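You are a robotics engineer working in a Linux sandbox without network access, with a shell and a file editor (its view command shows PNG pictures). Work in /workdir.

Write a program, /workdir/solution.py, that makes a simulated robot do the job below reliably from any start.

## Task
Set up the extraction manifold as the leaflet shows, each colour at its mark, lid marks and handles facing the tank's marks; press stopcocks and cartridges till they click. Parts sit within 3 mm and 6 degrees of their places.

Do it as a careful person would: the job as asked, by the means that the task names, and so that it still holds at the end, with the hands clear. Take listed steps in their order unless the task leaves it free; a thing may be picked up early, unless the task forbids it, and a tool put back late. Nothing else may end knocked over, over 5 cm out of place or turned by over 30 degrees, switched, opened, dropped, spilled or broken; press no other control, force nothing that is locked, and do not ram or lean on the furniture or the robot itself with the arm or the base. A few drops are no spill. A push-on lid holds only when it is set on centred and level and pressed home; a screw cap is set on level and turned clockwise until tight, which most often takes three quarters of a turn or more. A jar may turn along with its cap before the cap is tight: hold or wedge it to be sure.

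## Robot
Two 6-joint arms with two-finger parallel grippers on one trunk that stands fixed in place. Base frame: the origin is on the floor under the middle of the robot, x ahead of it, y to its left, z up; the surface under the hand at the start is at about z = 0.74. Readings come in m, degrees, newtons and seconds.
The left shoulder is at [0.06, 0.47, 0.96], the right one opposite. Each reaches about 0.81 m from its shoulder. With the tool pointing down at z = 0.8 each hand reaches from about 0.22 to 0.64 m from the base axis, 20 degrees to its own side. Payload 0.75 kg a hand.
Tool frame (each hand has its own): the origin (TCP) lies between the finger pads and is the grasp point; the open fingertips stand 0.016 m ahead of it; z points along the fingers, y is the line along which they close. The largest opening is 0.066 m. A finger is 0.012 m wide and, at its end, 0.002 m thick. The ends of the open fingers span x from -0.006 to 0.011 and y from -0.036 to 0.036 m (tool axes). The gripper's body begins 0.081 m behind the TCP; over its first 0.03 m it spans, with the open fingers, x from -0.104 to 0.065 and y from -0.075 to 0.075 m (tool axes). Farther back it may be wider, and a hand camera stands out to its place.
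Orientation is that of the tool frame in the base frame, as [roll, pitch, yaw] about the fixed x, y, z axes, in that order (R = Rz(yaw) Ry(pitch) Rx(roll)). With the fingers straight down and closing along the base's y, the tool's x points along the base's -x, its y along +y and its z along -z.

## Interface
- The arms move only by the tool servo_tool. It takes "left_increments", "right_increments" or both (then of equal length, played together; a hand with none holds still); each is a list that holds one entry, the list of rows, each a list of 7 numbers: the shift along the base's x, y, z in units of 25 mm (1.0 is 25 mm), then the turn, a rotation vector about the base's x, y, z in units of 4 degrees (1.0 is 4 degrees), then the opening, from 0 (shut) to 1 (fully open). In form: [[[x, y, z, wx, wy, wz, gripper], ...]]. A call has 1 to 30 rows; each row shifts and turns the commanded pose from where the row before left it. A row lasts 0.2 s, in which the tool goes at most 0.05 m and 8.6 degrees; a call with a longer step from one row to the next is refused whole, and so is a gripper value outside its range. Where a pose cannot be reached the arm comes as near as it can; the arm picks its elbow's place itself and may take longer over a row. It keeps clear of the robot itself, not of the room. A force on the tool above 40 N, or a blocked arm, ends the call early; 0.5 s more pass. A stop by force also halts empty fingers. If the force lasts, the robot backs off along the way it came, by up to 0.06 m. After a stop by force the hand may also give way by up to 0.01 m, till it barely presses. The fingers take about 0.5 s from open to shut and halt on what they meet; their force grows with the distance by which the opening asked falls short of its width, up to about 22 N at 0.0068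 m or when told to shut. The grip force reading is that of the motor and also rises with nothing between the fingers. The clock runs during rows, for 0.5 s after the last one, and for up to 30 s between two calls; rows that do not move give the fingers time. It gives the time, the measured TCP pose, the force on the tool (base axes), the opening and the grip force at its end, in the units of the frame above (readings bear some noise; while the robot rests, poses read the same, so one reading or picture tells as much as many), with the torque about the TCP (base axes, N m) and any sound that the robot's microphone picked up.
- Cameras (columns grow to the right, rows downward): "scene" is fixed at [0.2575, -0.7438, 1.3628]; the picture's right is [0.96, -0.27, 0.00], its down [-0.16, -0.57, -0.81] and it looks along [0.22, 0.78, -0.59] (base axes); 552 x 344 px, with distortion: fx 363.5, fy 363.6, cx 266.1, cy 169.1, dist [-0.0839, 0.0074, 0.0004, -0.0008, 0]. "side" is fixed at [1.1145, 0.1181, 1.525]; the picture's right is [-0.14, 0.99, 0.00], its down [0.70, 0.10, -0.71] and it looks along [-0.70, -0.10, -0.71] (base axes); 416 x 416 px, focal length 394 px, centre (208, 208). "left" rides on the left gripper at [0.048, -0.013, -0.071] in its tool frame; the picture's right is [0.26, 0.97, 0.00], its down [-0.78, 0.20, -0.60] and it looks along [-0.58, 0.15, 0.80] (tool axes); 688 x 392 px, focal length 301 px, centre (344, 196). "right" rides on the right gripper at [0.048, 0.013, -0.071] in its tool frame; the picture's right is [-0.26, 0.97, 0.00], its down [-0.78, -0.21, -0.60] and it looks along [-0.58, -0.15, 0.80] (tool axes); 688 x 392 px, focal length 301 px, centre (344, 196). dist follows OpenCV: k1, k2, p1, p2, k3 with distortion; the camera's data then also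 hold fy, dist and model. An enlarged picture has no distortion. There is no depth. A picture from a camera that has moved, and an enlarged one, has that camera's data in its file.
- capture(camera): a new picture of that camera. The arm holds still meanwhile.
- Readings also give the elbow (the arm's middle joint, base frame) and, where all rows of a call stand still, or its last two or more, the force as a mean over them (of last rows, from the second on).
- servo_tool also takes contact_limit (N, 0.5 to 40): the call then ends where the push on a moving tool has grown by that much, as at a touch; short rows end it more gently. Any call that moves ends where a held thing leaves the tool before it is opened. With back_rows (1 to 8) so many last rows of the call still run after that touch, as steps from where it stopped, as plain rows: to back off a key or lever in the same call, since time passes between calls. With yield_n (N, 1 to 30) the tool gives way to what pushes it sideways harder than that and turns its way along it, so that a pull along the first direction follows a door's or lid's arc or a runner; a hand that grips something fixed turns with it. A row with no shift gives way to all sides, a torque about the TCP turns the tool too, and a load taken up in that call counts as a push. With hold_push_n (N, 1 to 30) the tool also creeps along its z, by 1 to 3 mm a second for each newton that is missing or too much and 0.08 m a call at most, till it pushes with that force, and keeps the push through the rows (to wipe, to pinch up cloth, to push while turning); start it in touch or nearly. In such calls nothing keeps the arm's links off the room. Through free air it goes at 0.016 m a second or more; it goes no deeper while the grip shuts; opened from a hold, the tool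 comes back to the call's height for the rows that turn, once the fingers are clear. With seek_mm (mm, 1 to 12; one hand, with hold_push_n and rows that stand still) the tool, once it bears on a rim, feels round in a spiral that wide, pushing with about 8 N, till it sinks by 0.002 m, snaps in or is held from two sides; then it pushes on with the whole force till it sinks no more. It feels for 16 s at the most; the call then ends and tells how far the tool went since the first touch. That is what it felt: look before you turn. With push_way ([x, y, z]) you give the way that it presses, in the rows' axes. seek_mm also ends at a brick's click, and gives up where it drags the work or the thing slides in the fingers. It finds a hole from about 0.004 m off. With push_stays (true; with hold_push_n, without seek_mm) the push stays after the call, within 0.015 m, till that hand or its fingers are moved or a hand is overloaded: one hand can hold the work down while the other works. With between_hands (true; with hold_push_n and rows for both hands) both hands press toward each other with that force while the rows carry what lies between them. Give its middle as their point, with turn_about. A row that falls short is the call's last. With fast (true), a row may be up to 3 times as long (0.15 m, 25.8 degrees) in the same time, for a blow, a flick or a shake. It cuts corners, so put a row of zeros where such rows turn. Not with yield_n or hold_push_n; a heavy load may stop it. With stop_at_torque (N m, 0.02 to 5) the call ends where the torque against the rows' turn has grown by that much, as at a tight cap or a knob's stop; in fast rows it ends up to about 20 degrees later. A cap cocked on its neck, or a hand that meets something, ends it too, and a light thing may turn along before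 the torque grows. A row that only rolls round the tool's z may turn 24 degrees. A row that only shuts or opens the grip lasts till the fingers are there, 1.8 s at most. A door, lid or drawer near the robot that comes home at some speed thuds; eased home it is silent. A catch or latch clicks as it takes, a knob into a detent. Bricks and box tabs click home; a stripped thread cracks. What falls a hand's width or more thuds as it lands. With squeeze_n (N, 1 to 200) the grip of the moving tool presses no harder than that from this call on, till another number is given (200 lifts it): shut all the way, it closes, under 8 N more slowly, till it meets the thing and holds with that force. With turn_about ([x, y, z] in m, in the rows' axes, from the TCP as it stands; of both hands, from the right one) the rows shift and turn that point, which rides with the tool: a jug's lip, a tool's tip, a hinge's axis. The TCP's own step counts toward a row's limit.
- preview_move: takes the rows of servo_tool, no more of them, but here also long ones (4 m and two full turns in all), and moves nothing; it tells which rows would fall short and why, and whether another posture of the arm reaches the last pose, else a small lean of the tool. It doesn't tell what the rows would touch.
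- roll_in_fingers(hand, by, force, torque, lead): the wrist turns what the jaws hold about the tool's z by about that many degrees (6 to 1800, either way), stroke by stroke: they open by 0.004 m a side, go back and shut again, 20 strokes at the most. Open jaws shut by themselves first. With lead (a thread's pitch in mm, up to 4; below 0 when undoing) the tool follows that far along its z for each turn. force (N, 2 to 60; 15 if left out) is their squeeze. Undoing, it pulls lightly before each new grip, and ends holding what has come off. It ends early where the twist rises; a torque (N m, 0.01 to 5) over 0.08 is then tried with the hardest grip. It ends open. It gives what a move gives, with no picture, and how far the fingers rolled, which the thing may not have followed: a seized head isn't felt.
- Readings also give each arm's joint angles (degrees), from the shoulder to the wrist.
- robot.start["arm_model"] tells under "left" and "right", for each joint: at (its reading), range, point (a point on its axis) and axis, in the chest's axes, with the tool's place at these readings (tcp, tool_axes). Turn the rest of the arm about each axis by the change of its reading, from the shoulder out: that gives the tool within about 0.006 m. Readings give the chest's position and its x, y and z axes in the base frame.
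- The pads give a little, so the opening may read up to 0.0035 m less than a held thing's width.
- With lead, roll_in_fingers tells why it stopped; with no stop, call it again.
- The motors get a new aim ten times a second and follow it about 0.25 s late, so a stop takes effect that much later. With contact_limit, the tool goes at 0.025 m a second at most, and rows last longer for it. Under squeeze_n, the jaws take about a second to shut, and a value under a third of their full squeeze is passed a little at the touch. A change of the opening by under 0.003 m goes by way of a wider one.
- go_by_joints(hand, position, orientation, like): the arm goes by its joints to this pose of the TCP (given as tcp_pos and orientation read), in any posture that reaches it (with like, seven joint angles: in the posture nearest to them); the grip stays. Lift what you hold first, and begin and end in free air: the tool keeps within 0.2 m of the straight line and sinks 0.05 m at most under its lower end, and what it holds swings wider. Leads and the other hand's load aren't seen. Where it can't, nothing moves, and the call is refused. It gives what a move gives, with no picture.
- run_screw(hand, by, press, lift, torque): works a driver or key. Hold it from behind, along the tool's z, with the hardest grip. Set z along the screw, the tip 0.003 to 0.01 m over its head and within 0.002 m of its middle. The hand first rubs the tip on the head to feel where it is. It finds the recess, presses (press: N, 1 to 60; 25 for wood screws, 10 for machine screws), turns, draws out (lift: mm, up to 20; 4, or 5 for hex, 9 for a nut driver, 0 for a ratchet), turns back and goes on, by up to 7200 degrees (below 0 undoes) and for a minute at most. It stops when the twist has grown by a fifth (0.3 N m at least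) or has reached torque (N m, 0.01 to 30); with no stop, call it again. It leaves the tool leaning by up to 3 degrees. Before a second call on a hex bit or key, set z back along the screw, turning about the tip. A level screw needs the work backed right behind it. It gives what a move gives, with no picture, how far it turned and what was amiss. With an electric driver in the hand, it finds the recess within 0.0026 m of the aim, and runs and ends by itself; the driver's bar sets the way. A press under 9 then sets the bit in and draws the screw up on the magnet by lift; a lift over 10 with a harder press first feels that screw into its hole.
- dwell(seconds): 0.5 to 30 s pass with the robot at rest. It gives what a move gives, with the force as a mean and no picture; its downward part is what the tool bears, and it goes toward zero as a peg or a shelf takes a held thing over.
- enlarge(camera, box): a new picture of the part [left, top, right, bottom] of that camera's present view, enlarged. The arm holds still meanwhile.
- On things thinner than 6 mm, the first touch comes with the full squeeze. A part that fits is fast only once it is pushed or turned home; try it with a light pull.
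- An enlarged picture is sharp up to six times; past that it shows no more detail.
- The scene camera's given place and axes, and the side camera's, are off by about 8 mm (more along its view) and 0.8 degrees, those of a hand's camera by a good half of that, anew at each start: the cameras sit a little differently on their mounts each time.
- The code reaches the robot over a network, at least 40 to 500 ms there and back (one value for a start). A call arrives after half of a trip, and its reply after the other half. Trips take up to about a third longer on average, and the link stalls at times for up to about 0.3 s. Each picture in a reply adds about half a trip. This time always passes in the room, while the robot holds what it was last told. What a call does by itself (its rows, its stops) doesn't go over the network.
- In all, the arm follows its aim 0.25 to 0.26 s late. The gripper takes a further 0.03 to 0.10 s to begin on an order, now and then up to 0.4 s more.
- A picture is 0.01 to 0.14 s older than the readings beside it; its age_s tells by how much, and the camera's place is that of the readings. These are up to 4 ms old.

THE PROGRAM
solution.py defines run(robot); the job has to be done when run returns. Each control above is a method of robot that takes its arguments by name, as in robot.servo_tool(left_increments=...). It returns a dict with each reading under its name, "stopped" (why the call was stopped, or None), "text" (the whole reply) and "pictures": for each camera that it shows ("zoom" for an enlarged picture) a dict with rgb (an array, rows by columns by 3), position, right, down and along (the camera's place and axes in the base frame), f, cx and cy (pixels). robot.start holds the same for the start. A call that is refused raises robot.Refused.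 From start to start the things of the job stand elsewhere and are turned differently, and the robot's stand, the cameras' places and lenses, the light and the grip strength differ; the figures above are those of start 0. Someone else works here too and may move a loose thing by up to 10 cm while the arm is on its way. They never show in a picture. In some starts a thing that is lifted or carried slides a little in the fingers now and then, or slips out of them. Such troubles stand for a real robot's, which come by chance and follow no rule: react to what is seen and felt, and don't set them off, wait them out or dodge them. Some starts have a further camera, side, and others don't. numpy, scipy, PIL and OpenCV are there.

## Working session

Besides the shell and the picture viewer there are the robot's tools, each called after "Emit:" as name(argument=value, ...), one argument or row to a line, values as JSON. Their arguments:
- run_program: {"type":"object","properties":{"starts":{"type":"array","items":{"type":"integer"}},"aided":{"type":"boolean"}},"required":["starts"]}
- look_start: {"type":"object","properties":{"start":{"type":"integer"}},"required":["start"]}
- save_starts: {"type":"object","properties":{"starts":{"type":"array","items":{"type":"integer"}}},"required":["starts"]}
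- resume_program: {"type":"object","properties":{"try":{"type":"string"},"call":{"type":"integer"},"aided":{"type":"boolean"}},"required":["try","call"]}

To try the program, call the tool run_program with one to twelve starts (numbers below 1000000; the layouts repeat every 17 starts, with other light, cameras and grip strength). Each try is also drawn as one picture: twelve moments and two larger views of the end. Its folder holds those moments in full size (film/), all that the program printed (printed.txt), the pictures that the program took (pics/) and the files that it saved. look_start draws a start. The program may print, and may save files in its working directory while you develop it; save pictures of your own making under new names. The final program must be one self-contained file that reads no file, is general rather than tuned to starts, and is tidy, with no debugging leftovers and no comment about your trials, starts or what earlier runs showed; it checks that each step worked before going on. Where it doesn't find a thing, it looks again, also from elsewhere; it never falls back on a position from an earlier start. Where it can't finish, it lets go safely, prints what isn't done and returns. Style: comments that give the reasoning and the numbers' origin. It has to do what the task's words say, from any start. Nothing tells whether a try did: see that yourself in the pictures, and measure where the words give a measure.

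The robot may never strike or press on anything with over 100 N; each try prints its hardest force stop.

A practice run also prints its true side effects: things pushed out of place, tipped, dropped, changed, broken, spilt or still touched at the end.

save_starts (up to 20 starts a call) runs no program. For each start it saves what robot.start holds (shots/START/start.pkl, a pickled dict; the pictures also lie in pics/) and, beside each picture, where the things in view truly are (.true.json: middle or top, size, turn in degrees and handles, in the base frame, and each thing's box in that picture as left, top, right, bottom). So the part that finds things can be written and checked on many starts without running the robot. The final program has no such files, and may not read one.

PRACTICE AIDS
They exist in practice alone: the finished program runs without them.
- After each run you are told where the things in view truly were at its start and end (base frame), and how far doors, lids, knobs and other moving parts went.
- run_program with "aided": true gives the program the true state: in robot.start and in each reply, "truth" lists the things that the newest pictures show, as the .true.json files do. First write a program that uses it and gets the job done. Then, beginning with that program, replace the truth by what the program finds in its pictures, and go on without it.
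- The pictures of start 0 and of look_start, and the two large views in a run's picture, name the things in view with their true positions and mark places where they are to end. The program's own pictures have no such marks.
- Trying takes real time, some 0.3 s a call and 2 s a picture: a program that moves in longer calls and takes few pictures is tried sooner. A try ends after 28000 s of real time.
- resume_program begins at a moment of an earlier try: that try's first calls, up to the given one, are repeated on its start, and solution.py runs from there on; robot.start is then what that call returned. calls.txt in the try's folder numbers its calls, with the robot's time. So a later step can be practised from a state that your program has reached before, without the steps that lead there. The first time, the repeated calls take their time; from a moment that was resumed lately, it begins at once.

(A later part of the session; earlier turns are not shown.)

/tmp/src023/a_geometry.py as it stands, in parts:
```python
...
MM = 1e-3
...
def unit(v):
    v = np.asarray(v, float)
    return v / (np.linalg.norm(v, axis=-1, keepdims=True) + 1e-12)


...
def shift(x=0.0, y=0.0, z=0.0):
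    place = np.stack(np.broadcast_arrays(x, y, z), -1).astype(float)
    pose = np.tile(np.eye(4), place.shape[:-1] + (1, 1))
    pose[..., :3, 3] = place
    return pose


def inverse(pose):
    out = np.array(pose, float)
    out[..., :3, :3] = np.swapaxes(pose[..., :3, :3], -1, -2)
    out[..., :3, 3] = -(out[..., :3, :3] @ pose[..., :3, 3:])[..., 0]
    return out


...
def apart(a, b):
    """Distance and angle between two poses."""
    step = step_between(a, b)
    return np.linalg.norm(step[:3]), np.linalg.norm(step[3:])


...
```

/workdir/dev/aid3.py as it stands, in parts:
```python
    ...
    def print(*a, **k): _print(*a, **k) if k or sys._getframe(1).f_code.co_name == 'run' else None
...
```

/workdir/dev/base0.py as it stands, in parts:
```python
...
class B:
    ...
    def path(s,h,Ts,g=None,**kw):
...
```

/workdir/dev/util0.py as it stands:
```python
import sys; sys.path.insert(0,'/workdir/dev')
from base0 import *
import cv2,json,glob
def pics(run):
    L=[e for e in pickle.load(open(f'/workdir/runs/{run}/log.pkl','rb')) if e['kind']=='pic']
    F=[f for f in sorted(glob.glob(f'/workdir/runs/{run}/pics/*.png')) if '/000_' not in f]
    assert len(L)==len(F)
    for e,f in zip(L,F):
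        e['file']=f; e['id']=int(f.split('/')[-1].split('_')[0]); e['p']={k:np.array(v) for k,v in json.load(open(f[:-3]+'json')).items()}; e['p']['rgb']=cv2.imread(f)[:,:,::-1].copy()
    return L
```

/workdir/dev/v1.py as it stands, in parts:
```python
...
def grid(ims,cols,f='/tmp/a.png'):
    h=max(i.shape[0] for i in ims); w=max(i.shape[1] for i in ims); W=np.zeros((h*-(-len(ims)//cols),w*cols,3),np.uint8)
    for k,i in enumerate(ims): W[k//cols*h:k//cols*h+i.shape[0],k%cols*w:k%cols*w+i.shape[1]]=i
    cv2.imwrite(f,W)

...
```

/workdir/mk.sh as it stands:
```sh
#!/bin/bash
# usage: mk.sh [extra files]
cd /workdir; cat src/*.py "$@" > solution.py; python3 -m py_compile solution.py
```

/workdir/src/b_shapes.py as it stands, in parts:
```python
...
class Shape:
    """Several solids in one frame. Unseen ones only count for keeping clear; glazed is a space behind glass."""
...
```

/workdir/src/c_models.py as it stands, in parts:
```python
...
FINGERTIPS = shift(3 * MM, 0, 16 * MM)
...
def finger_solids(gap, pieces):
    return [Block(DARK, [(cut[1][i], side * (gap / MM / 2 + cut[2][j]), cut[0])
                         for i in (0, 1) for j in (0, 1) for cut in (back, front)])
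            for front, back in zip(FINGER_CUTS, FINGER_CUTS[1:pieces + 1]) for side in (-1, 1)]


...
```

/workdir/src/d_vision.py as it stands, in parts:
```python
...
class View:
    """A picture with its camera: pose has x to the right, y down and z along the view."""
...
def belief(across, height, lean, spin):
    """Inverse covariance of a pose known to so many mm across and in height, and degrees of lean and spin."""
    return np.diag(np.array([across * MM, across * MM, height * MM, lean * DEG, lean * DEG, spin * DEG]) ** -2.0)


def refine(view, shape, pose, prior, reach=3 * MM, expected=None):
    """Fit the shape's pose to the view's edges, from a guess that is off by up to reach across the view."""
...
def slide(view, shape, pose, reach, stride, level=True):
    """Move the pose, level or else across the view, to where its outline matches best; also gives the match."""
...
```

View /tmp/a.png

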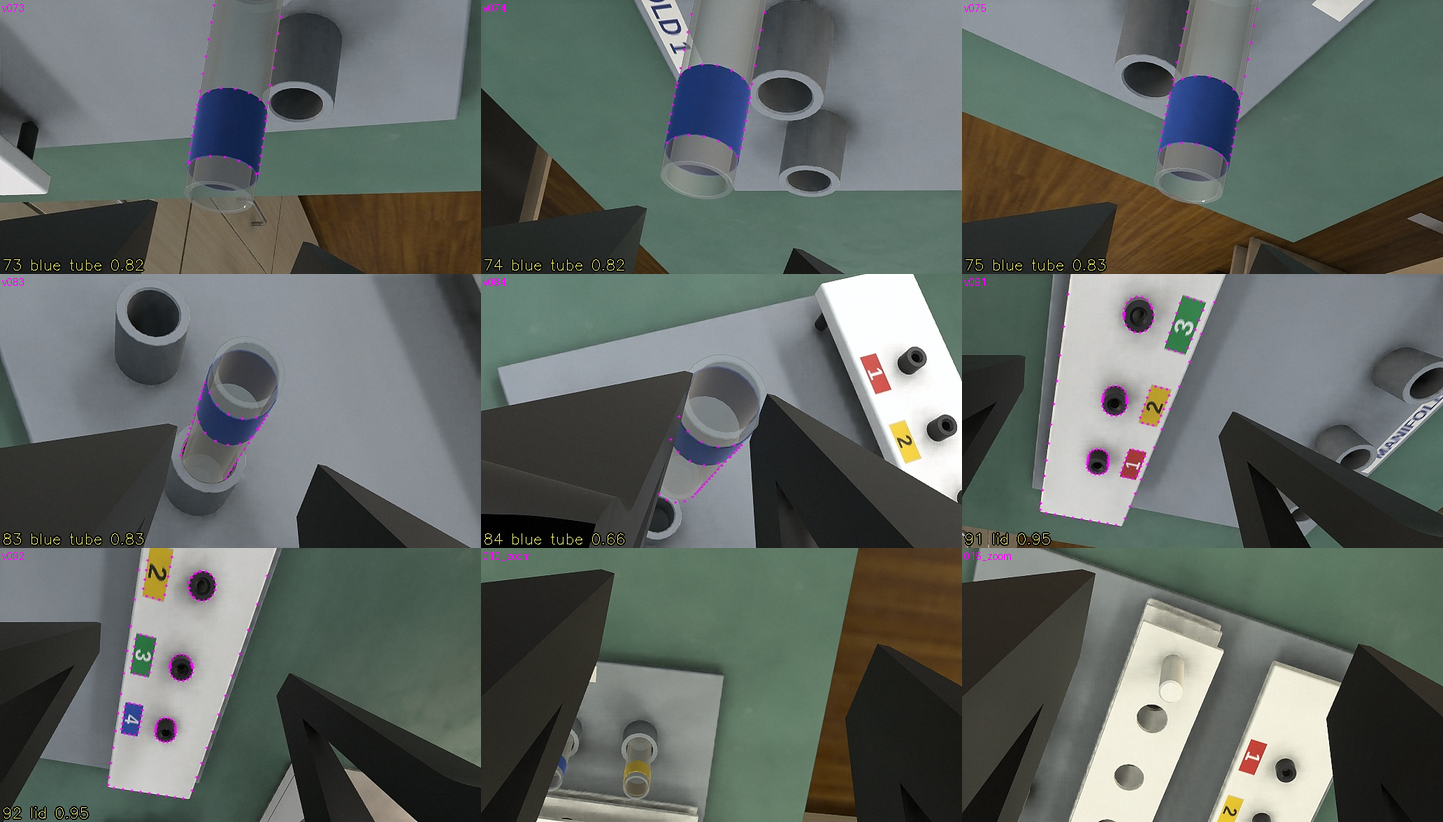

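```bash
cd /workdir; grep -n "finger_solids" -A22 src/c_models.py | sed -n 1,70p; sed -n 75,161p src/j_parts.py; cat runs/024_start32/pics/010_zoom.json; head -20 runs/024_start32/calls.txt | cut -c1-200; grep -l find_fingers dev/*.py; grep -l finger_solids dev/*.py; cat dev/st.py
```

```text
100:def finger_solids(gap, pieces):
101-    return [Block(DARK, [(cut[1][i], side * (gap / MM / 2 + cut[2][j]), cut[0])
102-                         for i in (0, 1) for j in (0, 1) for cut in (back, front)])
103-            for front, back in zip(FINGER_CUTS, FINGER_CUTS[1:pieces + 1]) for side in (-1, 1)]
104-
105-
106-class Hand:
107-    """A gripper at one opening: as a body, as what hides things from its own camera, and as points."""
108-
109-    def __init__(self, gap):
110:        fingers = finger_solids(gap, 4)
111-        knuckles = shift(13 * MM, 0, -66 * MM) @ turn(0, 90 * DEG)
112-        bulges = [Round(DARK, span(20, side * (gap / MM / 2 + 15.7)), 11.5, frame=knuckles) for side in (-1, 1)]
113-        rail, motor = box(DARK, (-28, 20), span(150), (-127, -97)), box(DARK, span(64), span(56), (-215, -127))
114-        housing = box(DARK, (-108, -28), span(50), (-162, -112))
115-        camera = box(DARK, (20, 63), span(48), (-107, -81))
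116-        self.body = Shape(fingers + bulges + [rail, motor, housing, camera])
117-        self.screen = Shape(fingers + bulges + [rail])
118-        # Points stand sparser away from the tips, and each then stands for a ball of half that spacing.
119-        spacings = [2.5, 2.5, 5, 5] + [8] * 6 + [14] * 4
120-        skins = [solid.skin(spacing * MM) for solid, spacing in zip(self.body.solids, spacings)]
121-        self.points = np.concatenate(skins)
122-        self.radii = np.interp(-self.points[:, 2], [0.015, 0.045, 0.1], [0, 1 * MM, 7 * MM])
123-
124-    @staticmethod
125-    @functools.lru_cache(None)
126-    def _of(millimetres):
127-        return Hand(millimetres * MM)
128-
129-    @staticmethod
130-    def at(gap):
131-        return Hand._of(max(0, round(gap / MM)))
132-
class Rack(Part):
    spare, lift, spins, drops = 2.5 * MM, 100 * MM, (0, 180), (0, 6, 12, 18, 25)

    def __init__(self, tank):
        # By one post, closing along the rack: held across, it would swing down between the pads.
        grasps = [round_grasps(x, POST_TOP - down, 12, range(0, 70, 10), abs(skew) / 60, around=(90 + skew, 270 + skew))
                  for x in span(2 * POST_X) for skew in range(-20, 30, 10) for down in (8, 13, 18)]
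        shape, rim = rack_shape(), TANK_RIM - TANK_FLOOR
        super().__init__("rack", shape, Grasps.joined(grasps), tank, (0, TANK_FLOOR), (rim, rim - 15, rim - 47),
                         rim + 25, plate=shape.solids[2])

    def seating(self, grasps):
        """With only the end of its post between the pads, it droops more and more."""
        return super().seating(grasps) + 4 * strain(POST_TOP - grasps[..., 2, 3] / MM, 22, 7)


class Lid(Part):
    lift = 70 * MM

    def __init__(self, tank):
        # Best across its middle: held by a port, it droops by some degrees.
        shape, grasps = lid_shape(), [round_grasps(0, LID_TOP - 3, 60, range(0, 70, 10), around=(0, 180))]
        grasps += [round_grasps(x, PORT_TOP - 3.5, 11.5, range(0, 70, 10), 1.2, deep=1) for x in (-20, 20)]
        # Should it fall on its back or its side, it is taken from below or by an edge, and passed to the other hand.
        grasps += [round_grasps(x, LID_UNDERSIDE + 3, 60, range(120, 190, 10), around=(0, 180)) for x in (-20, 20)]
        edge = round_grasps(0, 22, 10, range(0, 70, 15), around=(0, 180))
        grasps += [Grasps(shift(x * MM, 0, (LID_TOP - 5) * MM) @ turn(0, side * DEG) @ edge.poses, edge.widths, 1.0)
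                   for x in (-25, 25) for side in (-90, 90)]
        super().__init__("lid", shape, Grasps.joined(grasps), tank, (0, TANK_RIM - LID_UNDERSIDE), (19,),
                         plate=shape.solids[0])


class SmallPart(Part):
    light, droops = True, ()
    lying = ()  # the tilts and rolls (degrees) in which it comes to rest, and in how many headings to try each
    waists = ()  # where it may be held: height and width (mm), the least and most lean (degrees), and a cost

    def __init__(self, kind, colour, shape, base, height, catches, hover=45):
        grasps = self.grasps_every(360 // AROUND, 4)
        super().__init__(f"{COLOURS[colour]} {kind}", shape, grasps, base, (SEATS[colour], height), catches, hover)
        self.colour, self.far_grasps = colour, self.grasps_every(5, 1.5).plus(0.4)
        self.tint = [solid for solid in shape.solids if solid.paint == colour][-1].corners.mean(0)
        rests = [turn(2, 2 * np.pi * k / count) @ turn(0, tilt * DEG) @ turn(2, roll * DEG)
                 for tilt, roll, count in self.lying for k in range(count)]
        self.rests = [shift(z=-carry(rest, shape.corners)[:, 2].min()) @ rest for rest in rests]

    def grasps_every(self, degrees, deep):
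        """At the edge of an arm's reach the fingers come slantwise, which takes finer steps and a shallower grip."""
        return Grasps.joined([round_grasps(0, height, width, range(least, most + 1, degrees), cost, deep,
                                           range(0, 360, degrees)) for height, width, least, most, cost in self.waists])


class Tube(SmallPart):
    round, spare, lift, drops = True, 3.5 * MM, 90 * MM, (0, 6, 12, 18, 25, 32)
    lying = (0, 0, 1), (90, 0, 18)
    waists = (75, 16, 0, 90, 0), (75, 16, 7, 60, 0), (50, 16, 45, 120, 0)

    def __init__(self, colour, rack):
        super().__init__("tube", colour, tube_shape(colour), rack, RACK_FLOOR,
                         (RACK_DECK - RACK_FLOOR, 18 - RACK_FLOOR), hover=115)

    def seating(self, grasps):
        """A camera that looks straight down the tube sees nothing of its band."""
        return super().seating(grasps) + strain(np.linalg.norm(carry(grasps, LENS)[..., :2], axis=-1), 20 * MM, -1 * MM)


class Stopcock(SmallPart):
    lying = (124, 0, 18), (41, 0, 18), (90, 90, 18), (90, -90, 18), (90, 180, 12), (180, 0, 12), (0, 0, 12)
    doubtful_spins = range(30, 360, 30)  # its handle may have been hidden
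    waists = (26, 12, 0, 120, 0), (11, 13, 60, 180, 0)

    def __init__(self, colour, lid):
        super().__init__("stopcock", colour, stopcock_shape(colour), lid, PORT_TOP - PLUG, (PLUG,))
        self.stopcock = self


class Cartridge(SmallPart):
    round = True
    lying = (88, 0, 48), (0, 0, 1), (180, 0, 1)
    waists = (22, 16, 45, 135, 0), (52, 16, 45, 135, 0.5)

    def __init__(self, stopcock):
        super().__init__("cartridge", stopcock.colour, cartridge_shape(stopcock.colour), stopcock.base,
                         PORT_TOP + STOPCOCK_TOP - 2 * PLUG, (PLUG,))
        self.stopcock = stopcock


{"position": [0.184, 0.3231, 1.2615], "right": [-0.0807, 0.996, 0.0373], "down": [0.8743, 0.0527, 0.4824], "along": [0.4785, 0.0716, -0.8751], "f": 1124.6, "cx": 333.9, "cy": 372.2, "age_s": 0.032}1 3.1 s servo_tool
2 6.6 s servo_tool
3 8.1 s servo_tool
4 11.2 s servo_tool
5 13.9 s servo_tool
6 14.0 s capture
7 15.6 s servo_tool
8 15.8 s enlarge
9 20.2 s servo_tool
10 20.3 s capture
11 21.9 s servo_tool
12 22.1 s enlarge
13 25.5 s servo_tool
14 25.6 s capture
15 27.2 s servo_tool
16 27.4 s enlarge
17 30.7 s servo_tool
18 30.9 s capture
19 32.4 s servo_tool
20 32.6 s enlarge
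dev/f4.py
dev/g8.py
dev/h2.py
from p1 import *
def load_state(run, calls=None):
    s=int(run.split('start')[1]); c=mkcell(s%17)
    fs=sorted(glob.glob(f'/workdir/runs/{run}/state_*.pkl'),key=lambda f:int(f.split('_')[-1][:-4]))
    f=[f for f in fs if calls is None or int(f.split('_')[-1][:-4])<=calls][-1]
    d=pickle.load(open(f,'rb'))
    for a,(e,*rest) in zip(c.arms,d['arms']): a.linkage.set_errors(e); a.linkage.lens,a.gains,a.aim,a.opening,a.clicks,a.mount,a.wide=rest
    for t,x in zip(c.large+c.small,d['things']): t.pose,t.lost,t.seated,t.plugged=(*x,False)[:4]
    c.bench=d.get('bench',c.bench); return c,d
def moves(run):
    out=[]; f=open(f'/workdir/runs/{run}/moves.pkl','rb')
    while True:
        try: out.append(pickle.load(f))
        except Exception: return out
```

```bash
cd /workdir; sed -n 1,110p src/f_arm.py
```

```text
# ------------------------------------------------------------------------------------------
# Driving an arm.
# ------------------------------------------------------------------------------------------

class Trouble(Exception):
    """A step did not go as meant; the caller looks again and tries anew."""


WIDE_OPEN = 66 * MM
# Joint steps below these move the fingertips by under 0.4 mm and are not worth breaking the friction.
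LEAST_STEP = np.array([0.04, 0.04, 0.06, 0.12, 0.1, 0.15]) * DEG
STIFFNESS = np.array([100, 190, 520, 24, 96, 17])  # N m per radian, measured by pressing on the bench
FASTEST_JOINT = 9 * DEG  # per row, so that the soft joints keep near the planned path


def friction_lag(joints):
    """How far each joint comes to rest short of its aim: half the lost motion on reversing, which grows with the load."""
    return np.array([.28, .28, .21, .14, .15, .21]) * DEG + np.array([0, .35, .35, 0, 0, 0]) * np.abs(sag(joints))


def camera_in(picture):
    pose = shift(*picture["position"])
    pose[:3, :3] = Rotation.from_matrix(np.c_[picture["right"], picture["down"], picture["along"]]).as_matrix()
    return pose


class Arm:
    """One arm with its gripper and camera. Poses given to it and by it are true ones, of the hand's frame."""

    def __init__(self, robot, side):
        self.robot, self.side = robot, side
        self.mirror = 1 if side == "right" else -1
        self.wide = robot.start["pictures"].get(side) or robot.capture(camera=side)["pictures"][side]
        self.mount = inverse(self.tcp_in(robot.start)) @ camera_in(self.wide)
        self.linkage = Linkage(shift(0.06, -0.47 * self.mirror, 0.96), inverse(FINGERTIPS) @ self.mount)
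        self.mountings = [np.c_[np.zeros((3, 3)), 0.2 * np.eye(3), np.zeros(3)]]  # equations, see picture()
        self.gains = np.ones(3)  # that take the colour cast out of its pictures
        self.load = self.in_hand = None
        self.clicks = 0  # heard during its calls: parts that snapped in, less those that popped out
        self.read(robot.start)
        self.opening = self.gap
        # servo_tool only takes steps. This is where they are thought to have left the motors' aim;
        # every move corrects it.
        self.aim = self.aim_for(self.joints)

    def tcp_in(self, reply):
        pose = shift(*reply[self.side + "_tcp_pos"])
        pose[:3, :3] = Rotation.from_euler("xyz", reply[self.side + "_orientation"], degrees=True).as_matrix()
        return pose

    def tcp(self, joints):
        return self.linkage.shoulder @ links(joints)[3]

    def aim_for(self, joints):
        return self.tcp(joints - sag(joints))

    def tcp_rates(self, joints):
        return twists(*joint_axes(joints), links(joints)[3][:3, 3])

    def joints_near(self, joints, tcp):
        """The joints that give a TCP pose close to theirs; damped, as a straight wrist leaves two rolls open."""
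        weights = np.repeat([1, 0.1], 3)
        for _ in range(2):
            rates = self.tcp_rates(joints) * weights[:, None]
            miss = step_between(self.tcp(joints), tcp) * weights
            joints = joints + np.linalg.solve(rates.T @ rates + 2e-4 * np.eye(6), rates.T @ miss)
        return joints

    def read(self, reply):
        joints = np.array(reply[self.side + "_joint angles"])[[0, 1, 3, 4, 5, 6]] * DEG
        joints[[0, 3, 5]] *= self.mirror
        self.take_joints(self.joints_near(joints, self.tcp_in(reply)))  # the pose is read more finely
        self.gap = reply[self.side + "_gripper_width"]

    def listen(self, reply):
        for line in reply["text"].splitlines():
            if line.startswith("heard"):
                self.clicks += line.count("snap") - line.count("pop")
        return reply

    def take_joints(self, joints):
        self.joints = joints
        if self.load:
            self.load.pose = self.hand @ self.in_hand

    @property
    def hand(self):
        return self.linkage.hand(self.joints)

    @contextlib.contextmanager
    def supposing(self, joints):
        """Think for a while of the arm, with its load, as standing at these joint angles."""
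        real = self.joints
        self.take_joints(joints)
        try:
            yield
        finally:
            self.take_joints(real)

    def joints_for(self, hand):
        joints = self.linkage.posture(hand)
        if not ((joints > JOINT_RANGE[0]) & (joints < JOINT_RANGE[1])).all():
            raise Trouble(f"the {self.side} arm does not reach")
        return joints

    def send(self, aims, **options):
        """Take the motors' aim through these TCP poses, a row each where the rows' limits allow."""
        rows = []
        for aim in aims:
            step = step_between(self.aim, aim) / np.repeat([25 * MM, 4 * DEG], 3)
```

```bash
cd /workdir; sed -n 110,239p src/f_arm.py; sed -n 85,100p src/c_models.py; cat dev/h2.py; cat dev/p1.py | head -30
```

```text
            step = step_between(self.aim, aim) / np.repeat([25 * MM, 4 * DEG], 3)
            count = int(max(np.linalg.norm(step[:3]), np.linalg.norm(step[3:])) / 1.95) + 1
            rows += [(step / count).tolist() + [float(np.clip(self.opening / WIDE_OPEN, 0, 1))]] * count
            self.aim = aim
        for batch in np.array_split(rows, (len(rows) + 29) // 30):
            reply = self.robot.servo_tool(**{self.side + "_increments": [batch.tolist()]}, **options)
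            self.read(self.listen(reply))
            if reply["stopped"]:
                self.aim = self.aim_for(self.joints)
                raise Trouble(f"the {self.side} arm was stopped: {reply['stopped']}")

    def follow(self, path, free=True):
        """Go through the joint angles, a row each. Moving joints are aimed ahead by their friction lag.

        A last row takes that lead off again, or the joints would creep on. In free air, what they
        then miss tells how far off the aim was thought to be.
        """
        path = np.vstack([self.joints, path])
        moving = np.ptp(path, axis=0) > LEAST_STEP
        leads = friction_lag(path[1:]) * np.sign(np.diff(path, axis=0)) * moving
        self.send(self.aim_for(np.vstack([path[1:] + leads, [path[-1] + leads[-1]] * 2, path[-1]])))
        if free:
            miss = self.joints_near(path[-1], self.tcp(self.joints)) - path[-1]
            stirred = moving | (np.abs(self.joints - path[0]) > 2 * LEAST_STEP)
            # Each landing also scatters by about 0.8 mm, so a short move is only half believed.
            share = 0.85 if max(np.ptp(path, axis=0).max() / 20, np.abs(miss[:3]).max()) > 0.4 * DEG else 0.45
            self.aim = nudged(self.aim, share * self.tcp_rates(path[-1]) @ (miss * stirred))

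    def joint_line(self, start, end, pace=1.0):
        """Rows straight through joint space: at full pace 30 mm or 6 degrees of the tool each, eased at the ends."""
        poses = self.tcp(np.linspace(start, end, 7))
        distance, angle = np.sum([apart(a, b) for a, b in zip(poses, poses[1:])], 0)
        count = int(max(distance / 0.03, angle / (6 * DEG), np.abs(end - start).max() / FASTEST_JOINT) / pace) + 2
        speeds = np.r_[0.5, np.ones(count - 2), 0.5]
        return start + (end - start) * (np.cumsum(speeds) / speeds.sum())[:, None]

    def carrying_way(self, goal, rise):
        """Joint angles that take the load toward the goal on a straight line, bowed up by rise; a heavy one stays level."""
        middle, weights = self.load.shape.middle, np.repeat([1, 0 if self.load.light else 0.2], [3, 2])
        start, end = self.linkage.hand(np.array([self.joints, goal])) @ self.in_hand @ shift(*middle)
        vias = [self.joints]
        for k in range(1, 8):
            via = vias[-1] + (goal - vias[-1]) / (9 - k)
            target = shift(z=rise * min(k, 8 - k, 1.5) / 1.5) @ (start + (end - start) * k / 8)
            for _ in range(4):
                load = self.linkage.hand(via) @ self.in_hand @ shift(*middle)
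                rates = self.linkage.rates(via, load[:3, 3])[:5, :6] * weights[:, None]
                miss = np.r_[(target - load)[:3, 3], cross(load[:3, 2], target[:3, 2])[:2]] * weights
                via = np.clip(via + np.linalg.solve(rates.T @ rates + 2e-3 * np.eye(6), rates.T @ miss), *JOINT_RANGE)
            vias.append(via)
        return vias[1:]

    def straight_path(self, hand, stride):
        start = self.hand
        step = step_between(start, hand)
        count = int(max(np.linalg.norm(step[:3]) / stride, np.linalg.norm(step[3:]) / (3 * DEG))) + 1
        path = [self.joints]
        for k in range(1, count + 1):
            joints = self.joints_for(nudged(start, step * k / count))
            path += list(np.linspace(path[-1], joints, int(np.abs(joints - path[-1]).max() / FASTEST_JOINT) + 2)[1:])
        return np.array(path[1:])

    def glide(self, hand, stride=12 * MM, free=True):
        self.follow(self.straight_path(hand, stride), free)

    def settle(self, hand, tolerance=1 * MM, points=np.zeros((1, 3)), loose=None, tries=5):
        """Land again and again till the points (in the hand's frame) are in place; along loose they matter less."""
        for _ in range(tries):
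            miss = carry(self.hand, points) - carry(hand, points)
            if loose is not None:
                miss -= 0.6 * np.outer(miss @ loose, loose)
            if np.linalg.norm(miss, axis=1).max() < tolerance:
                return
            before = self.hand
            self.glide(hand, 8 * MM)
            if apart(self.hand, hand)[0] > max(5 * MM, 2 * apart(self.hand, before)[0]):
                raise Trouble(f"the {self.side} hand is blocked")

    def ease_onto(self, point, target):
        """Bring a point of the hand down to the target, and within half a millimetre of it across.

        Rows that turn the tool scatter; rows that only shift it do not. And friction leaves each
        joint the same lag if it always comes the same way: from above, the waist swung in from one side.
        """
        lag = friction_lag(self.joints)
        side = lag[0] * self.tcp_rates(self.joints)[:3, 0]
        loop = (np.outer([0.5, 1, 1, 1, 1, 1, 1, 0.75, 0.5, 0.3, 0.15, 0, 0], 22 * MM * UP)
                + np.outer([0, 0, 1.9, 1.9, -1, -1, 0, 0, 0, 0, 0, 0, 0], side))
        self.send(shift(*loop.T) @ self.aim)
        for count in range(9):
            x, y, z = target - carry(self.hand, point)
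            if np.hypot(x, y) > (0.45 + 0.05 * count) * MM and count < 7:
                self.send(shift(*loop.T) @ shift(x, y, max(z, 0)) @ self.aim)
            elif z < -1.5 * MM:
                self.lower(-z)
            else:
                break
        above = self.joints_for(shift(z=22 * MM) @ self.hand)
        self.aim = self.aim_for(self.joints + np.clip(self.joints - above, -lag, lag))

    def lower(self, depth):
        self.send(shift(z=-np.r_[np.arange(3 * MM, depth, 3 * MM), depth, depth]) @ self.aim)

    def bear_down(self, force, point, touching):
        """Press down at a point and stay so. From the joint angles at the touch, each joint is aimed
        ahead by as much as it gives under that force, so that little of it goes sideways."""
        self.follow([touching - force * self.linkage.rates(touching, point)[2, :6] / STIFFNESS], free=False)

    def grip(self, opening):
        self.opening = opening
        self.send([self.aim] * 3)

    def picture(self, box=None):
        """A picture from the hand's camera, whole or of a box in it; it also tells where the arm has crept."""
        if box is None:
            reply = self.robot.capture(camera=self.side)
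        else:
            reply = self.robot.enlarge(camera=self.side, box=[float(v) for v in box])
        picture = self.listen(reply)["pictures"][self.side if box is None else "zoom"]
        # The camera's given place is the TCP's reading plus one offset in the tool's axes and another,
        # of up to 2 mm, in the base's. Both are fitted to all pictures so far.
        camera, tcp = camera_in(picture), camera_in(picture) @ inverse(self.mount)
        self.mountings.append(np.c_[tcp[:3, :3], np.eye(3), (camera - self.tcp(self.joints))[:3, 3]])
        equations = np.vstack(self.mountings)
        offsets = np.linalg.lstsq(equations[:, :6], equations[:, 6], rcond=None)[0]
        tcp[:3, 3] = camera[:3, 3] - equations[-3:, :6] @ offsets
        self.take_joints(self.joints_near(self.joints, tcp))
        return picture


LEAFLET_FOOT = box(WHITE, span(420), (-96, -56), (0, 1))  # the sheet's lowest strip, as if it lay flat

# The beam that carries the arms, their feet on it, and the mast behind them.
TRUNK = Shape([box(DARK, (-200, 175), span(1200), (0, 835)), box(DARK, (-200, -40), span(100), (835, 1600))]
              + [Round(DARK, (835, 1000), 95, at=(60, y)) for y in span(940)])
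FOREARM_SHAPE = Shape([Round(DARK, (-30, 330), 40)])

# A hand's frame has the tool's axes and its origin midway between the very ends of the fingers.
FINGERTIPS = shift(3 * MM, 0, 16 * MM)
LENS = np.array([45, 0, -87]) * MM  # about where its camera is
# Cuts through a finger: z, its extent in x, and how far its inner and outer face lie beyond the gap.
FINGER_CUTS = [(0, (-5, 5), (0, 1.6)), (-22, (-12.1, 9.6), (1.9, 11)), (-45, (-19.5, 14.4), (4.3, 19.5)),
               (-64, (-26, 20), (5.5, 23)), (-97, (-30, 24), (4, 24))]


def finger_solids(gap, pieces):
from v1 import *
from scipy.optimize import minimize
ims=[]; D=[]
L=util0.pics('007_start10'); K=pickle.load(open('/workdir/dev/cal10.pkl','rb'))['K']
yy,xx=np.mgrid[4:388:3,4:684:3]; px=np.c_[xx.ravel(),yy.ravel()]
for h in ('right','left'):
    E=[e for e in L if e['cam']==h and e['box'] is None]; mx=np.max([e['p']['rgb'] for e in E],0); sd=np.std([e['p']['rgb'].astype(float) for e in E],0).max(-1)
    D.append((View(dict(E[0]['p'],rgb=mx),K[h][0]),0,sd<22))
    for g0 in (.0143,.066):
        P=[]
        if g0>.06: P=[pickle.load(open(f'/workdir/shots/{s}/start.pkl','rb'))['pictures'][h] for s in (10,)]
        if P: D.append((View(P[0],K[h][0]),g0,P[0]['rgb'].max(-1)<60))
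def S(p,gap):
    return Shape(finger_solids(gap,4)+[Round(DARK,span(p[3],side*(gap/MM/2+p[4])),p[2],frame=shift(p[0]*MM,0,p[1]*MM)@turn(0,90*DEG)) for side in (-1,1)]+[box(DARK, (-28, 20), span(150), (-127, -97))])
def mask(p,v,g): return np.isfinite(S(p,g).cast(v.pose[:3,3],v.pose[:3,3]+v.rays(px)*.5)[0])
f=lambda p:sum(np.sum(mask(p,v,g)!=m[px[:,1],px[:,0]]) for v,g,m in D if g==0)
r=minimize(f,[12,-68,13,24,13],method='Nelder-Mead',options=dict(initial_simplex=np.array([12,-68,13,24,13])+np.r_[np.zeros((1,5)),np.eye(5)*3],maxfev=250)); print(r.x,r.fun)
for v,g,m in D:
    m=mask(r.x,v,g).reshape(yy.shape).astype(np.uint8); im=(255*(v.rgb[:,:,::-1]/255.)**.6).astype(np.uint8).copy()
    c,_=cv2.findContours(m,cv2.RETR_LIST,cv2.CHAIN_APPROX_SIMPLE); cv2.drawContours(im,[x*3+4 for x in c],-1,(255,0,255),1); ims.append(cv2.resize(im,None,fx=.7,fy=.7))
grid(ims,2)
from v1 import *
class R: pass
def key(n):
    w=n.split(); return ' '.join(w[-2:]) if 'board' in n else (w[0]+' '+w[-1] if w[0] in CN else w[-1])
def gs(g):
    G=g.poses[0]; return f"({G[0,3]*1e3:.0f},z{G[2,3]*1e3:.0f} l{angle_between(G[:3,2],-UP)/DEG:.0f}{'^' if G[2,0]>.01 else ''})"
def mkcell(s):
    r=R(); r.start=pickle.load(open(f'/workdir/shots/{s}/start.pkl','rb')); c=Cell(r); T={key(n):t for n,t in truth(s).items()}
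    for t in c.large+c.small+[c.leaflet]:
        if t.name in T: t.pose=true_pose(T[t.name])
    return c
if __name__=='__main__':
  for s in map(int,sys.argv[1:]):
    t0=time.time(); c=mkcell(s); P=Planner(c); out=[]
    if s==5: c.tank.pose=shift(.649,.065,.74)@turn(2,-90*DEG)
    for p in [c.rack]+c.tubes+[c.lid]+c.stopcocks+c.cartridges:
        pl=P.plan(p); out.append(f"{p.name.split()[-1][:2]}:{pl.cost:.1f}"+(pl.arm.side[0].upper()+gs(pl.grasp)+(gs(pl.next_grasp) if pl.next_grasp else '') if pl.arm else ''))
        p.pose=p.base.pose@p.seat
    print(s,f'{time.time()-t0:.0f}s',' '.join(out),flush=True)
_mk=mkcell
def mkcell(s):
    c=_mk(s); c.bench=pickle.load(open('/workdir/dev/bench.pkl','rb'))[s%17]
    if c.leaflet.pose is None:
        for f in sorted(glob.glob(f'/workdir/runs/01[4-9]_start{s}/v*.pkl'))[::-1][:5]:
            d=pickle.load(open(f,'rb'))
            if 'leaflet' in d['things']: c.leaflet.pose=d['things']['leaflet']
    return c
```

```bash
cd /workdir/dev; cat v1.py | head -40; cat > ff.py <<'E'
from p1 import *
import json
from PIL import Image
np.set_printoptions(precision=1,suppress=True,linewidth=200)
def load(f):
    d=json.load(open(f[:-4]+'.json')); d['rgb']=np.array(Image.open(f).convert('RGB')); return d
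def data(run):
    fs=sorted(glob.glob(f'/workdir/runs/{run}/pics/*.png'),key=lambda f:int(os.path.basename(f).split('_')[0]))
    st=pickle.load(open(sorted(glob.glob(f'/workdir/runs/{run}/state_*.pkl'))[0],'rb'))
    out={'left':dict(z=[],w=[]),'right':dict(z=[],w=[])}; side=None; n=0
    for f in fs:
        b=os.path.basename(f)
        if b.startswith('000'): continue
        k=b.split('_')[1][:-4]
        if k!='zoom':
            if side=='right' and k=='left': break
            side=k; out[side]['w'].append(load(f))
        else: out[side]['z'].append(load(f))
    for s,a in zip(out,st['arms']): out[s].update(lens=a[1],mount=a[6],gains=a[2],err=a[0])
    return out
def ffit(p,lens,gap,pieces=1):
    fingers, prior = Shape(finger_solids(gap, pieces)), belief(5, 8, 0.3, 0.3)
    view=View(p,lens)
    pose = slide(view, fingers, np.eye(4), 12 * MM, 0.5 * MM, level=False)[0]
    return view,refine(view, fingers, refine(view, fingers, pose, prior, 2 * MM).pose, prior, 1 * MM, np.eye(4))
if __name__=='__main__':
  ims=[]
  for run in sys.argv[1:]:
    D=data(run)
    for s,d in D.items():
        l0=inverse(FINGERTIPS)@d['mount']
        Z=[ffit(p,l0,.030) for p in d['z']]; W=[ffit(p,l0,.066) for p in d['w']]
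        print(run,s[0],'used',(l0-d['lens'])[:3,3]/MM,'zoom',*[f"{f.pose[:3,3]/MM}{f.merit:.2f}" for v,f in Z[:3]],'wide',np.median([f.pose[:3,3] for v,f in W],0)/MM, 'tips',d['err'][12:15]/MM)
        for v,f in Z[:3]:
            im=(255*(v.rgb[:,:,::-1]/255.)**.7).astype(np.uint8).copy()
            for u in f.outline.pixels: cv2.circle(im,tuple((u*8).astype(int)),12,(255,0,255),-1,cv2.LINE_AA,3)
            ims.append(im)
  if len(ims)<=6: grid(ims,2)
E
cd /workdir; ./mk.sh; cd dev; export OPENBLAS_NUM_THREADS=1; python3 ff.py $(ls ../runs | grep 024_); rm -f /tmp/a.png; python3 ff.py 024_start32 >/dev/null
```

```text
import sys; sys.path.insert(0,'/workdir/dev')
import util0, base0, json, glob, pickle, time, os
for f in sorted(glob.glob('/workdir/src/*.py')): exec(compile(open(f).read(),f,'exec'))
np.set_printoptions(precision=2,suppress=True,linewidth=170)
U=np.array([MM]*3+[DEG]*3)
def campose(p):
    T=np.eye(4); u,_,V=np.linalg.svd(np.c_[p['right'],p['down'],p['along']]); T[:3,:3]=u@V; T[:3,3]=p['position']; return T
CN={v:k for k,v in COLOURS.items()}
def shape_of(n):
    w=n.split()
    if 'tank' in n: return tank_shape()
    if 'leaflet' in n: return leaflet_shape()
    if 'rack' in n: return rack_shape()
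    if 'lid' in n: return lid_shape()
    if 'tube board' in n: return tube_board_shape()
    if 'board' in n: return cartridge_board_shape()
    return dict(tube=tube_shape,stopcock=stopcock_shape,cartridge=cartridge_shape)[w[-1]](CN[w[0]])
_S={}
def true_pose(t):
    n=t['name']
    if n not in _S: _S[n]=shape_of(n)
    return shift(*t['centre'])@turn(2,t['yaw']*DEG)@turn(0,t.get('tilt',0)*DEG)@shift(*-_S[n].middle)
def truth(s): return pickle.load(open('/workdir/dev/truth.pkl','rb'))[s%17]
def draw(view,items,sc=1.0,col=(255,0,255)):
    im=cv2.resize(np.clip(view.image,0,255).astype(np.uint8)[:,:,::-1].copy(),None,fx=sc,fy=sc,interpolation=cv2.INTER_AREA if sc<1 else cv2.INTER_CUBIC)
    for shape,pose in items:
        for u in Outline(view,shape,pose).pixels: cv2.circle(im,tuple((((u+.5)*sc-.5)*8).astype(int)),9,col,-1,cv2.LINE_AA,3)
    return im
def label(im,t):
    cv2.putText(im,str(t),(3,13),0,.45,(0,0,0),3); cv2.putText(im,str(t),(3,13),0,.45,(0,255,255),1); return im
def grid(ims,cols,f='/tmp/a.png'):
    h=max(i.shape[0] for i in ims); w=max(i.shape[1] for i in ims); W=np.zeros((h*-(-len(ims)//cols),w*cols,3),np.uint8)
    for k,i in enumerate(ims): W[k//cols*h:k//cols*h+i.shape[0],k%cols*w:k%cols*w+i.shape[1]]=i
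    cv2.imwrite(f,W)

def plot(series,w=520,h=150,title=''):
    im=np.full((h,w,3),255,np.uint8); X=np.concatenate([np.asarray(s[0],float) for s in series]); Y=np.concatenate([np.asarray(s[1],float) for s in series])
    x0,x1,y0,y1=np.nanmin(X),np.nanmax(X),np.nanmin(Y),np.nanmax(Y); f=lambda x,y:(int(35+(x-x0)/(x1-x0+1e-9)*(w-40)),int(h-8-(y-y0)/(y1-y0+1e-9)*(h-16)))
    if y0<0<y1: cv2.line(im,f(x0,0),f(x1,0),(190,190,190),1)
    for s,c in zip(series,[(200,0,0),(0,0,220),(0,150,0),(0,0,0),(200,0,200)]*5):
024_start19 l used [ 5.1 -6.3 -2.1] zoom [ 2.6 -6.9  5.7]0.54 [ 5.2 -6.2 -1.7]0.67 [ 5.2 -6.2 -1.7]0.67 wide [ 3.6 -7.6  3.4] tips [0.5 0.5 0.2]
024_start19 r used [-5.4 -3.7  4.8] zoom [-5.4 -3.9  5.2]0.65 [-5.4 -3.9  5.1]0.67 [-5.4 -3.9  5.3]0.62 wide [-5.2 -3.8  4.6] tips [-0.4  0.4 -0.1]
024_start20 l used [ 1.  -2.1 -5.5] zoom [ 0.9 -2.2 -5.2]0.72 [ 0.9 -2.2 -5.2]0.71 [ 0.9 -2.2 -5.1]0.69 wide [-0.4 -0.6 -1.2] tips [0.  0.  0.6]
024_start20 r used [-5.4 -4.4 -1.8] zoom [-5.2 -4.1 -1.4]0.63 [-5.4 -4.2 -1.1]0.60 [-5.2 -4.1 -1.4]0.60 wide [-5.1 -3.9 -2. ] tips [ 0.4 -0.6  0.1]
024_start22 l used [0.  1.1 2.8] zoom [0.2 1.2 2.5]0.68 [0.2 1.2 2.5]0.67 [0.2 1.2 2.6]0.67 wide [0.3 1.  1.9] tips [-0.3  0.1  0.4]
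024_start22 r used [ 3.2 -7.6  1.3] zoom [ 3.6 -7.8  1.1]0.65 [ 3.6 -7.7  1. ]0.64 [ 3.6 -7.8  1.1]0.62 wide [ 3.6 -7.6  0.6] tips [ 0.1 -0.5 -0.1]
024_start23 l used [ 1.5  1.3 -1.4] zoom [ 1.4  1.4 -1. ]0.70 [ 1.5  1.4 -1.1]0.57 [ 1.4  1.4 -1. ]0.70 wide [ 1.5  1.3 -1.6] tips [ 0.7 -0.7 -0.6]
024_start23 r used [-2.6 -3.9 -0.4] zoom [-2.8 -3.9 -0.2]0.62 [-2.8 -3.9 -0.2]0.62 [-2.8 -4.  -0.1]0.56 wide [-2.6 -3.8 -0.7] tips [0.4 0.4 0.6]
024_start24 l used [ 2.9 -1.9 -3.7] zoom [ 2.9 -1.8 -3.3]0.69 [ 2.9 -1.8 -3.4]0.66 [ 2.9 -1.9 -3.4]0.72 wide [ 1.2 -3.1  1.3] tips [-0.2 -0.5  0.8]
024_start24 r used [-8.8 -3.8  3.3] zoom [-8.9 -3.7  3.7]0.65 [-8.9 -3.7  3.7]0.65 [-8.9 -3.7  3.7]0.65 wide [-8.7 -3.6  3. ] tips [-0.4  0.   0.5]
024_start27 l used [-3.5  5.   7. ] zoom [-3.2  4.9  7. ]0.61 [-3.3  5.   7.1]0.61 [-3.3  5.   7.2]0.57 wide [-2.3  5.3  4.1] tips [0.  0.5 1.3]
024_start27 r used [-3.1 -1.8 -6.1] zoom [-3.3 -2.  -6.3]0.64 [-3.3 -2.  -6.3]0.68 [-3.3 -2.  -6.2]0.68 wide [-3.2 -1.9 -6.6] tips [0.5 0.7 0.7]
024_start28 l used [ 3.9  0.6 -2. ] zoom [ 4.   0.7 -2.3]0.69 [ 4.   0.7 -2.4]0.69 [ 4.   0.7 -2.3]0.72 wide [ 2.2 -0.4  2.5] tips [ 0.   0.5 -0.9]
024_start28 r used [-1.1 -0.9 -0.8] zoom [-1.2 -1.  -1.3]0.73 [-1.2 -1.  -1.3]0.73 [-1.2 -1.  -1.3]0.73 wide [-1.1 -1.  -2. ] tips [-0.1 -0.4  0.9]
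024_start29 l used [1.2 1.5 2.1] zoom [1.2 1.6 1.7]0.66 [1.2 1.5 1.7]0.65 [1.2 1.6 1.7]0.68 wide [1.3 1.5 1.1] tips [ 0.6 -0.3  1.1]
024_start29 r used [ 2.5  0.5 -8.2] zoom [ 2.5  0.4 -8.6]0.65 [ 2.5  0.5 -8.6]0.65 [-1.6  0.8  0.5]0.40 wide [-0.1  1.8 -2.5] tips [-0.1 -0.4  0.5]
024_start30 l used [-2.8  1.6 10. ] zoom [-2.8  1.6  9.9]0.58 [-2.8  1.6 10. ]0.61 [-2.8  1.6 10. ]0.61 wide [-1.   1.5  4.3] tips [0.8 0.5 0.7]
024_start30 r used [ 2.1  4.7 -6. ] zoom [ 2.2  4.7 -6. ]0.71 [-0.   5.1 -0.5]0.58 [ 2.2  4.7 -6. ]0.71 wide [ 0.3  6.2 -1.1] tips [-1.1 -0.3  1. ]
024_start32 l used [ 5.4 -0.9  3. ] zoom [ 4.6 -1.   6.1]0.49 [ 5.7 -0.9  2.8]0.52 [ 5.6 -0.9  3.1]0.52 wide [ 5.4 -2.7  4.2] tips [-3.5 -0.3  6.4]
024_start32 r used [ 2.1 -3.5 -2. ] zoom [ 2.1 -3.6 -1.6]0.60 [ 2.1 -3.6 -1.7]0.61 [ 2.1 -3.6 -1.6]0.61 wide [ 2.2 -3.5 -2. ] tips [-0.3  0.3  0.5]
```

View /tmp/a.png

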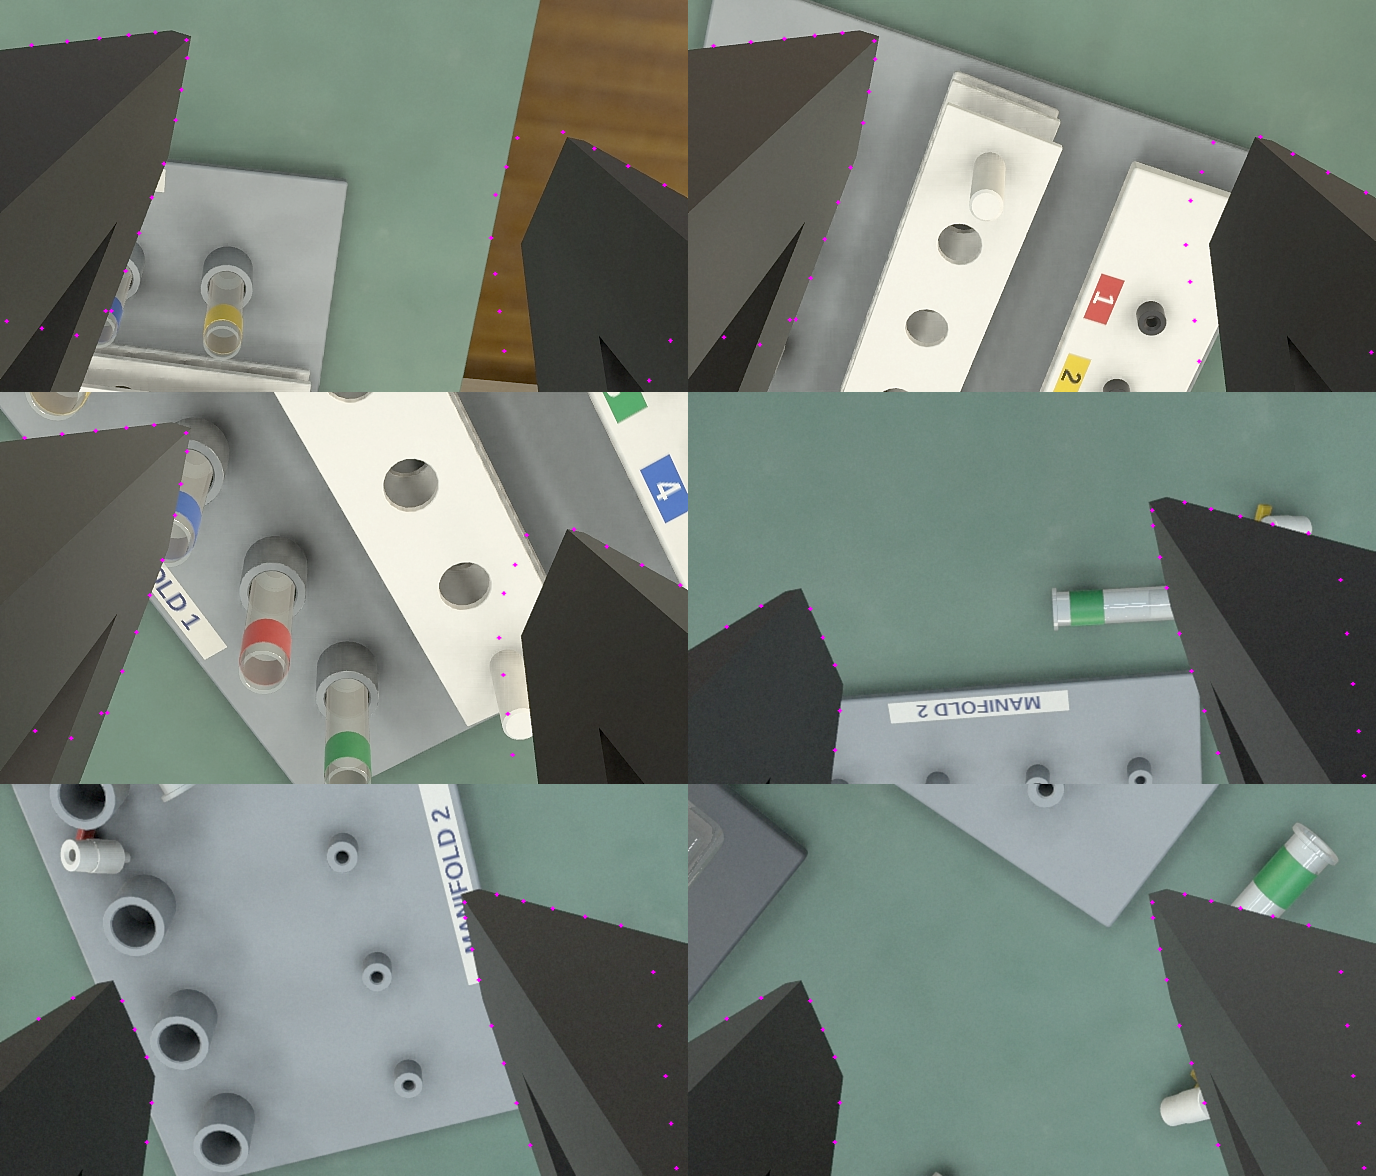

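```bash
cd /workdir/dev; cat > ff2.py <<'E'
from ff import *
def ffit(p,lens,gap,pieces=1):
    fingers, prior = Shape(finger_solids(gap, pieces)), belief(10, 15, 0.3, 0.3)
    view=View(p,lens); fits=[]
    for depth in range(-20,21,4):
        pose = slide(view, fingers, shift(*unit(-lens[:3,3])*depth*MM), 16 * MM, 0.5 * MM, level=False)[0]
        fits.append(refine(view, fingers, refine(view, fingers, pose, prior, 2 * MM).pose, prior, 1 * MM, np.eye(4)))
    b=max(fits,key=lambda f:f.merit)
    o=max([f.merit for f in fits if apart(f.pose,b.pose)[0]>2*MM]+[0])
    return b,o
for run in sys.argv[2:]:
    D=data(run)
    for s,d in D.items():
        l0=inverse(FINGERTIPS)@d['mount']
        Z=[ffit(p,l0,.030,int(sys.argv[1])) for p in d['z'][:3]]
        print(run[-2:],s[0],*[f"{f.pose[:3,3]/MM}{f.merit:.2f}/{o:.2f}" for f,o in Z[:3]],np.round(np.linalg.norm(d['err'][12:15]/MM),1))
E
export OPENBLAS_NUM_THREADS=1; (time python3 ff2.py 1 $(ls ../runs | grep 024_)) > /tmp/1.txt 2>&1 & python3 ff2.py 2 $(ls ../runs | grep 024_) > /tmp/2.txt; wait; sed 's/  */ /g' /tmp/1.txt; sed 's/  */ /g' /tmp/2.txt | tail -6
```

```text
19 l [ 5.2 -6.2 -1.7]0.66/0.54 [ 5.2 -6.2 -1.7]0.67/0.37 [ 5.2 -6.2 -1.7]0.67/0.33 0.7
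19 r [-5.4 -3.9 5.2]0.65/0.46 [-5.4 -3.9 5.1]0.67/0.45 [-5.4 -3.9 5.3]0.62/0.51 0.6
20 l [ 0.9 -2.2 -5.2]0.72/0.33 [ 0.9 -2.2 -5.3]0.71/0.57 [ 0.9 -2.2 -5.1]0.69/0.42 0.6
20 r [-5.2 -4.1 -1.4]0.63/0.51 [-5.3 -4.2 -1.1]0.61/0.48 [-5.2 -4.1 -1.4]0.60/0.49 0.8
22 l [0.2 1.2 2.5]0.68/0.47 [0.2 1.2 2.5]0.67/0.51 [0.2 1.2 2.6]0.67/0.46 0.6
22 r [ 3.6 -7.8 1.1]0.65/0.39 [ 3.6 -7.7 1. ]0.64/0.43 [ 3.6 -7.8 1.1]0.62/0.44 0.6
23 l [ 1.4 1.4 -1. ]0.70/0.35 [ 1.5 1.4 -1.1]0.57/0.36 [ 1.4 1.4 -1. ]0.70/0.35 1.1
23 r [-2.8 -3.9 -0.2]0.62/0.00 [-2.8 -3.9 -0.2]0.62/0.00 [-2.8 -4. -0.1]0.56/0.33 0.8
24 l [ 2.9 -1.8 -3.3]0.69/0.34 [ 2.9 -1.8 -3.4]0.66/0.28 [ 2.9 -1.9 -3.4]0.72/0.35 1.0
24 r [-8.9 -3.7 3.7]0.65/0.46 [-8.9 -3.7 3.7]0.65/0.41 [-8.9 -3.7 3.8]0.65/0.38 0.6
27 l [-3.2 5. 7. ]0.60/0.52 [-3.3 5. 7.1]0.61/0.49 [-3.4 5. 7.2]0.58/0.40 1.4
27 r [-3.3 -2. -6.2]0.64/0.44 [-3.3 -2. -6.3]0.68/0.54 [-3.3 -2. -6.2]0.68/0.42 1.1
28 l [ 4. 0.7 -2.3]0.69/0.50 [ 4. 0.7 -2.4]0.69/0.53 [ 4. 0.7 -2.3]0.72/0.52 1.0
28 r [-1.2 -1. -1.3]0.73/0.30 [-1.2 -1. -1.3]0.73/0.32 [-1.2 -1. -1.3]0.73/0.32 0.9
29 l [1.2 1.6 1.6]0.66/0.49 [1.2 1.5 1.7]0.65/0.49 [1.2 1.6 1.7]0.68/0.46 1.3
29 r [ 2.5 0.4 -8.6]0.65/0.43 [ 2.5 0.5 -8.6]0.65/0.24 [ 2.5 0.5 -8.6]0.62/0.42 0.7
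30 l [-2.8 1.6 10. ]0.58/0.50 [-2.8 1.6 10. ]0.61/0.49 [-2.8 1.6 10. ]0.61/0.46 1.2
30 r [ 2.2 4.7 -6.1]0.71/0.00 [ 2.2 4.7 -6.1]0.71/0.58 [ 2.2 4.7 -6. ]0.71/0.38 1.5
32 l [ 8.5 -0.6 -5.4]0.66/0.56 [ 8.5 -0.6 -5.4]0.69/0.59 [ 8.5 -0.6 -5.3]0.65/0.58 7.3
32 r [ 2.1 -3.6 -1.6]0.60/0.46 [ 2.1 -3.6 -1.7]0.61/0.52 [ 2.1 -3.6 -1.6]0.61/0.35 0.6

real	0m19.862s
user	0m19.587s
sys	0m0.175s
29 l [1.2 1.6 1.7]0.76/0.49 [1.2 1.6 1.7]0.73/0.49 [1.2 1.6 1.7]0.76/0.46 1.3
29 r [ 2.5 0.4 -8.6]0.65/0.43 [ 2.5 0.5 -8.6]0.65/0.30 [ 2.5 0.5 -8.6]0.62/0.44 0.7
30 l [-2.8 1.6 10. ]0.75/0.56 [-2.8 1.6 10. ]0.78/0.49 [-2.8 1.6 10. ]0.78/0.46 1.2
30 r [ 2.2 4.7 -6.1]0.71/0.00 [ 2.2 4.7 -6.1]0.71/0.62 [ 2.2 4.7 -6. ]0.71/0.38 1.5
32 l [ 8.5 -0.6 -5.3]0.65/0.56 [ 8.5 -0.6 -5.4]0.68/0.56 [ 8.5 -0.6 -5.3]0.67/0.55 7.3
32 r [ 2.1 -3.6 -1.6]0.70/0.46 [ 2.1 -3.6 -1.6]0.69/0.53 [ 2.1 -3.6 -1.6]0.72/0.51 0.6
```

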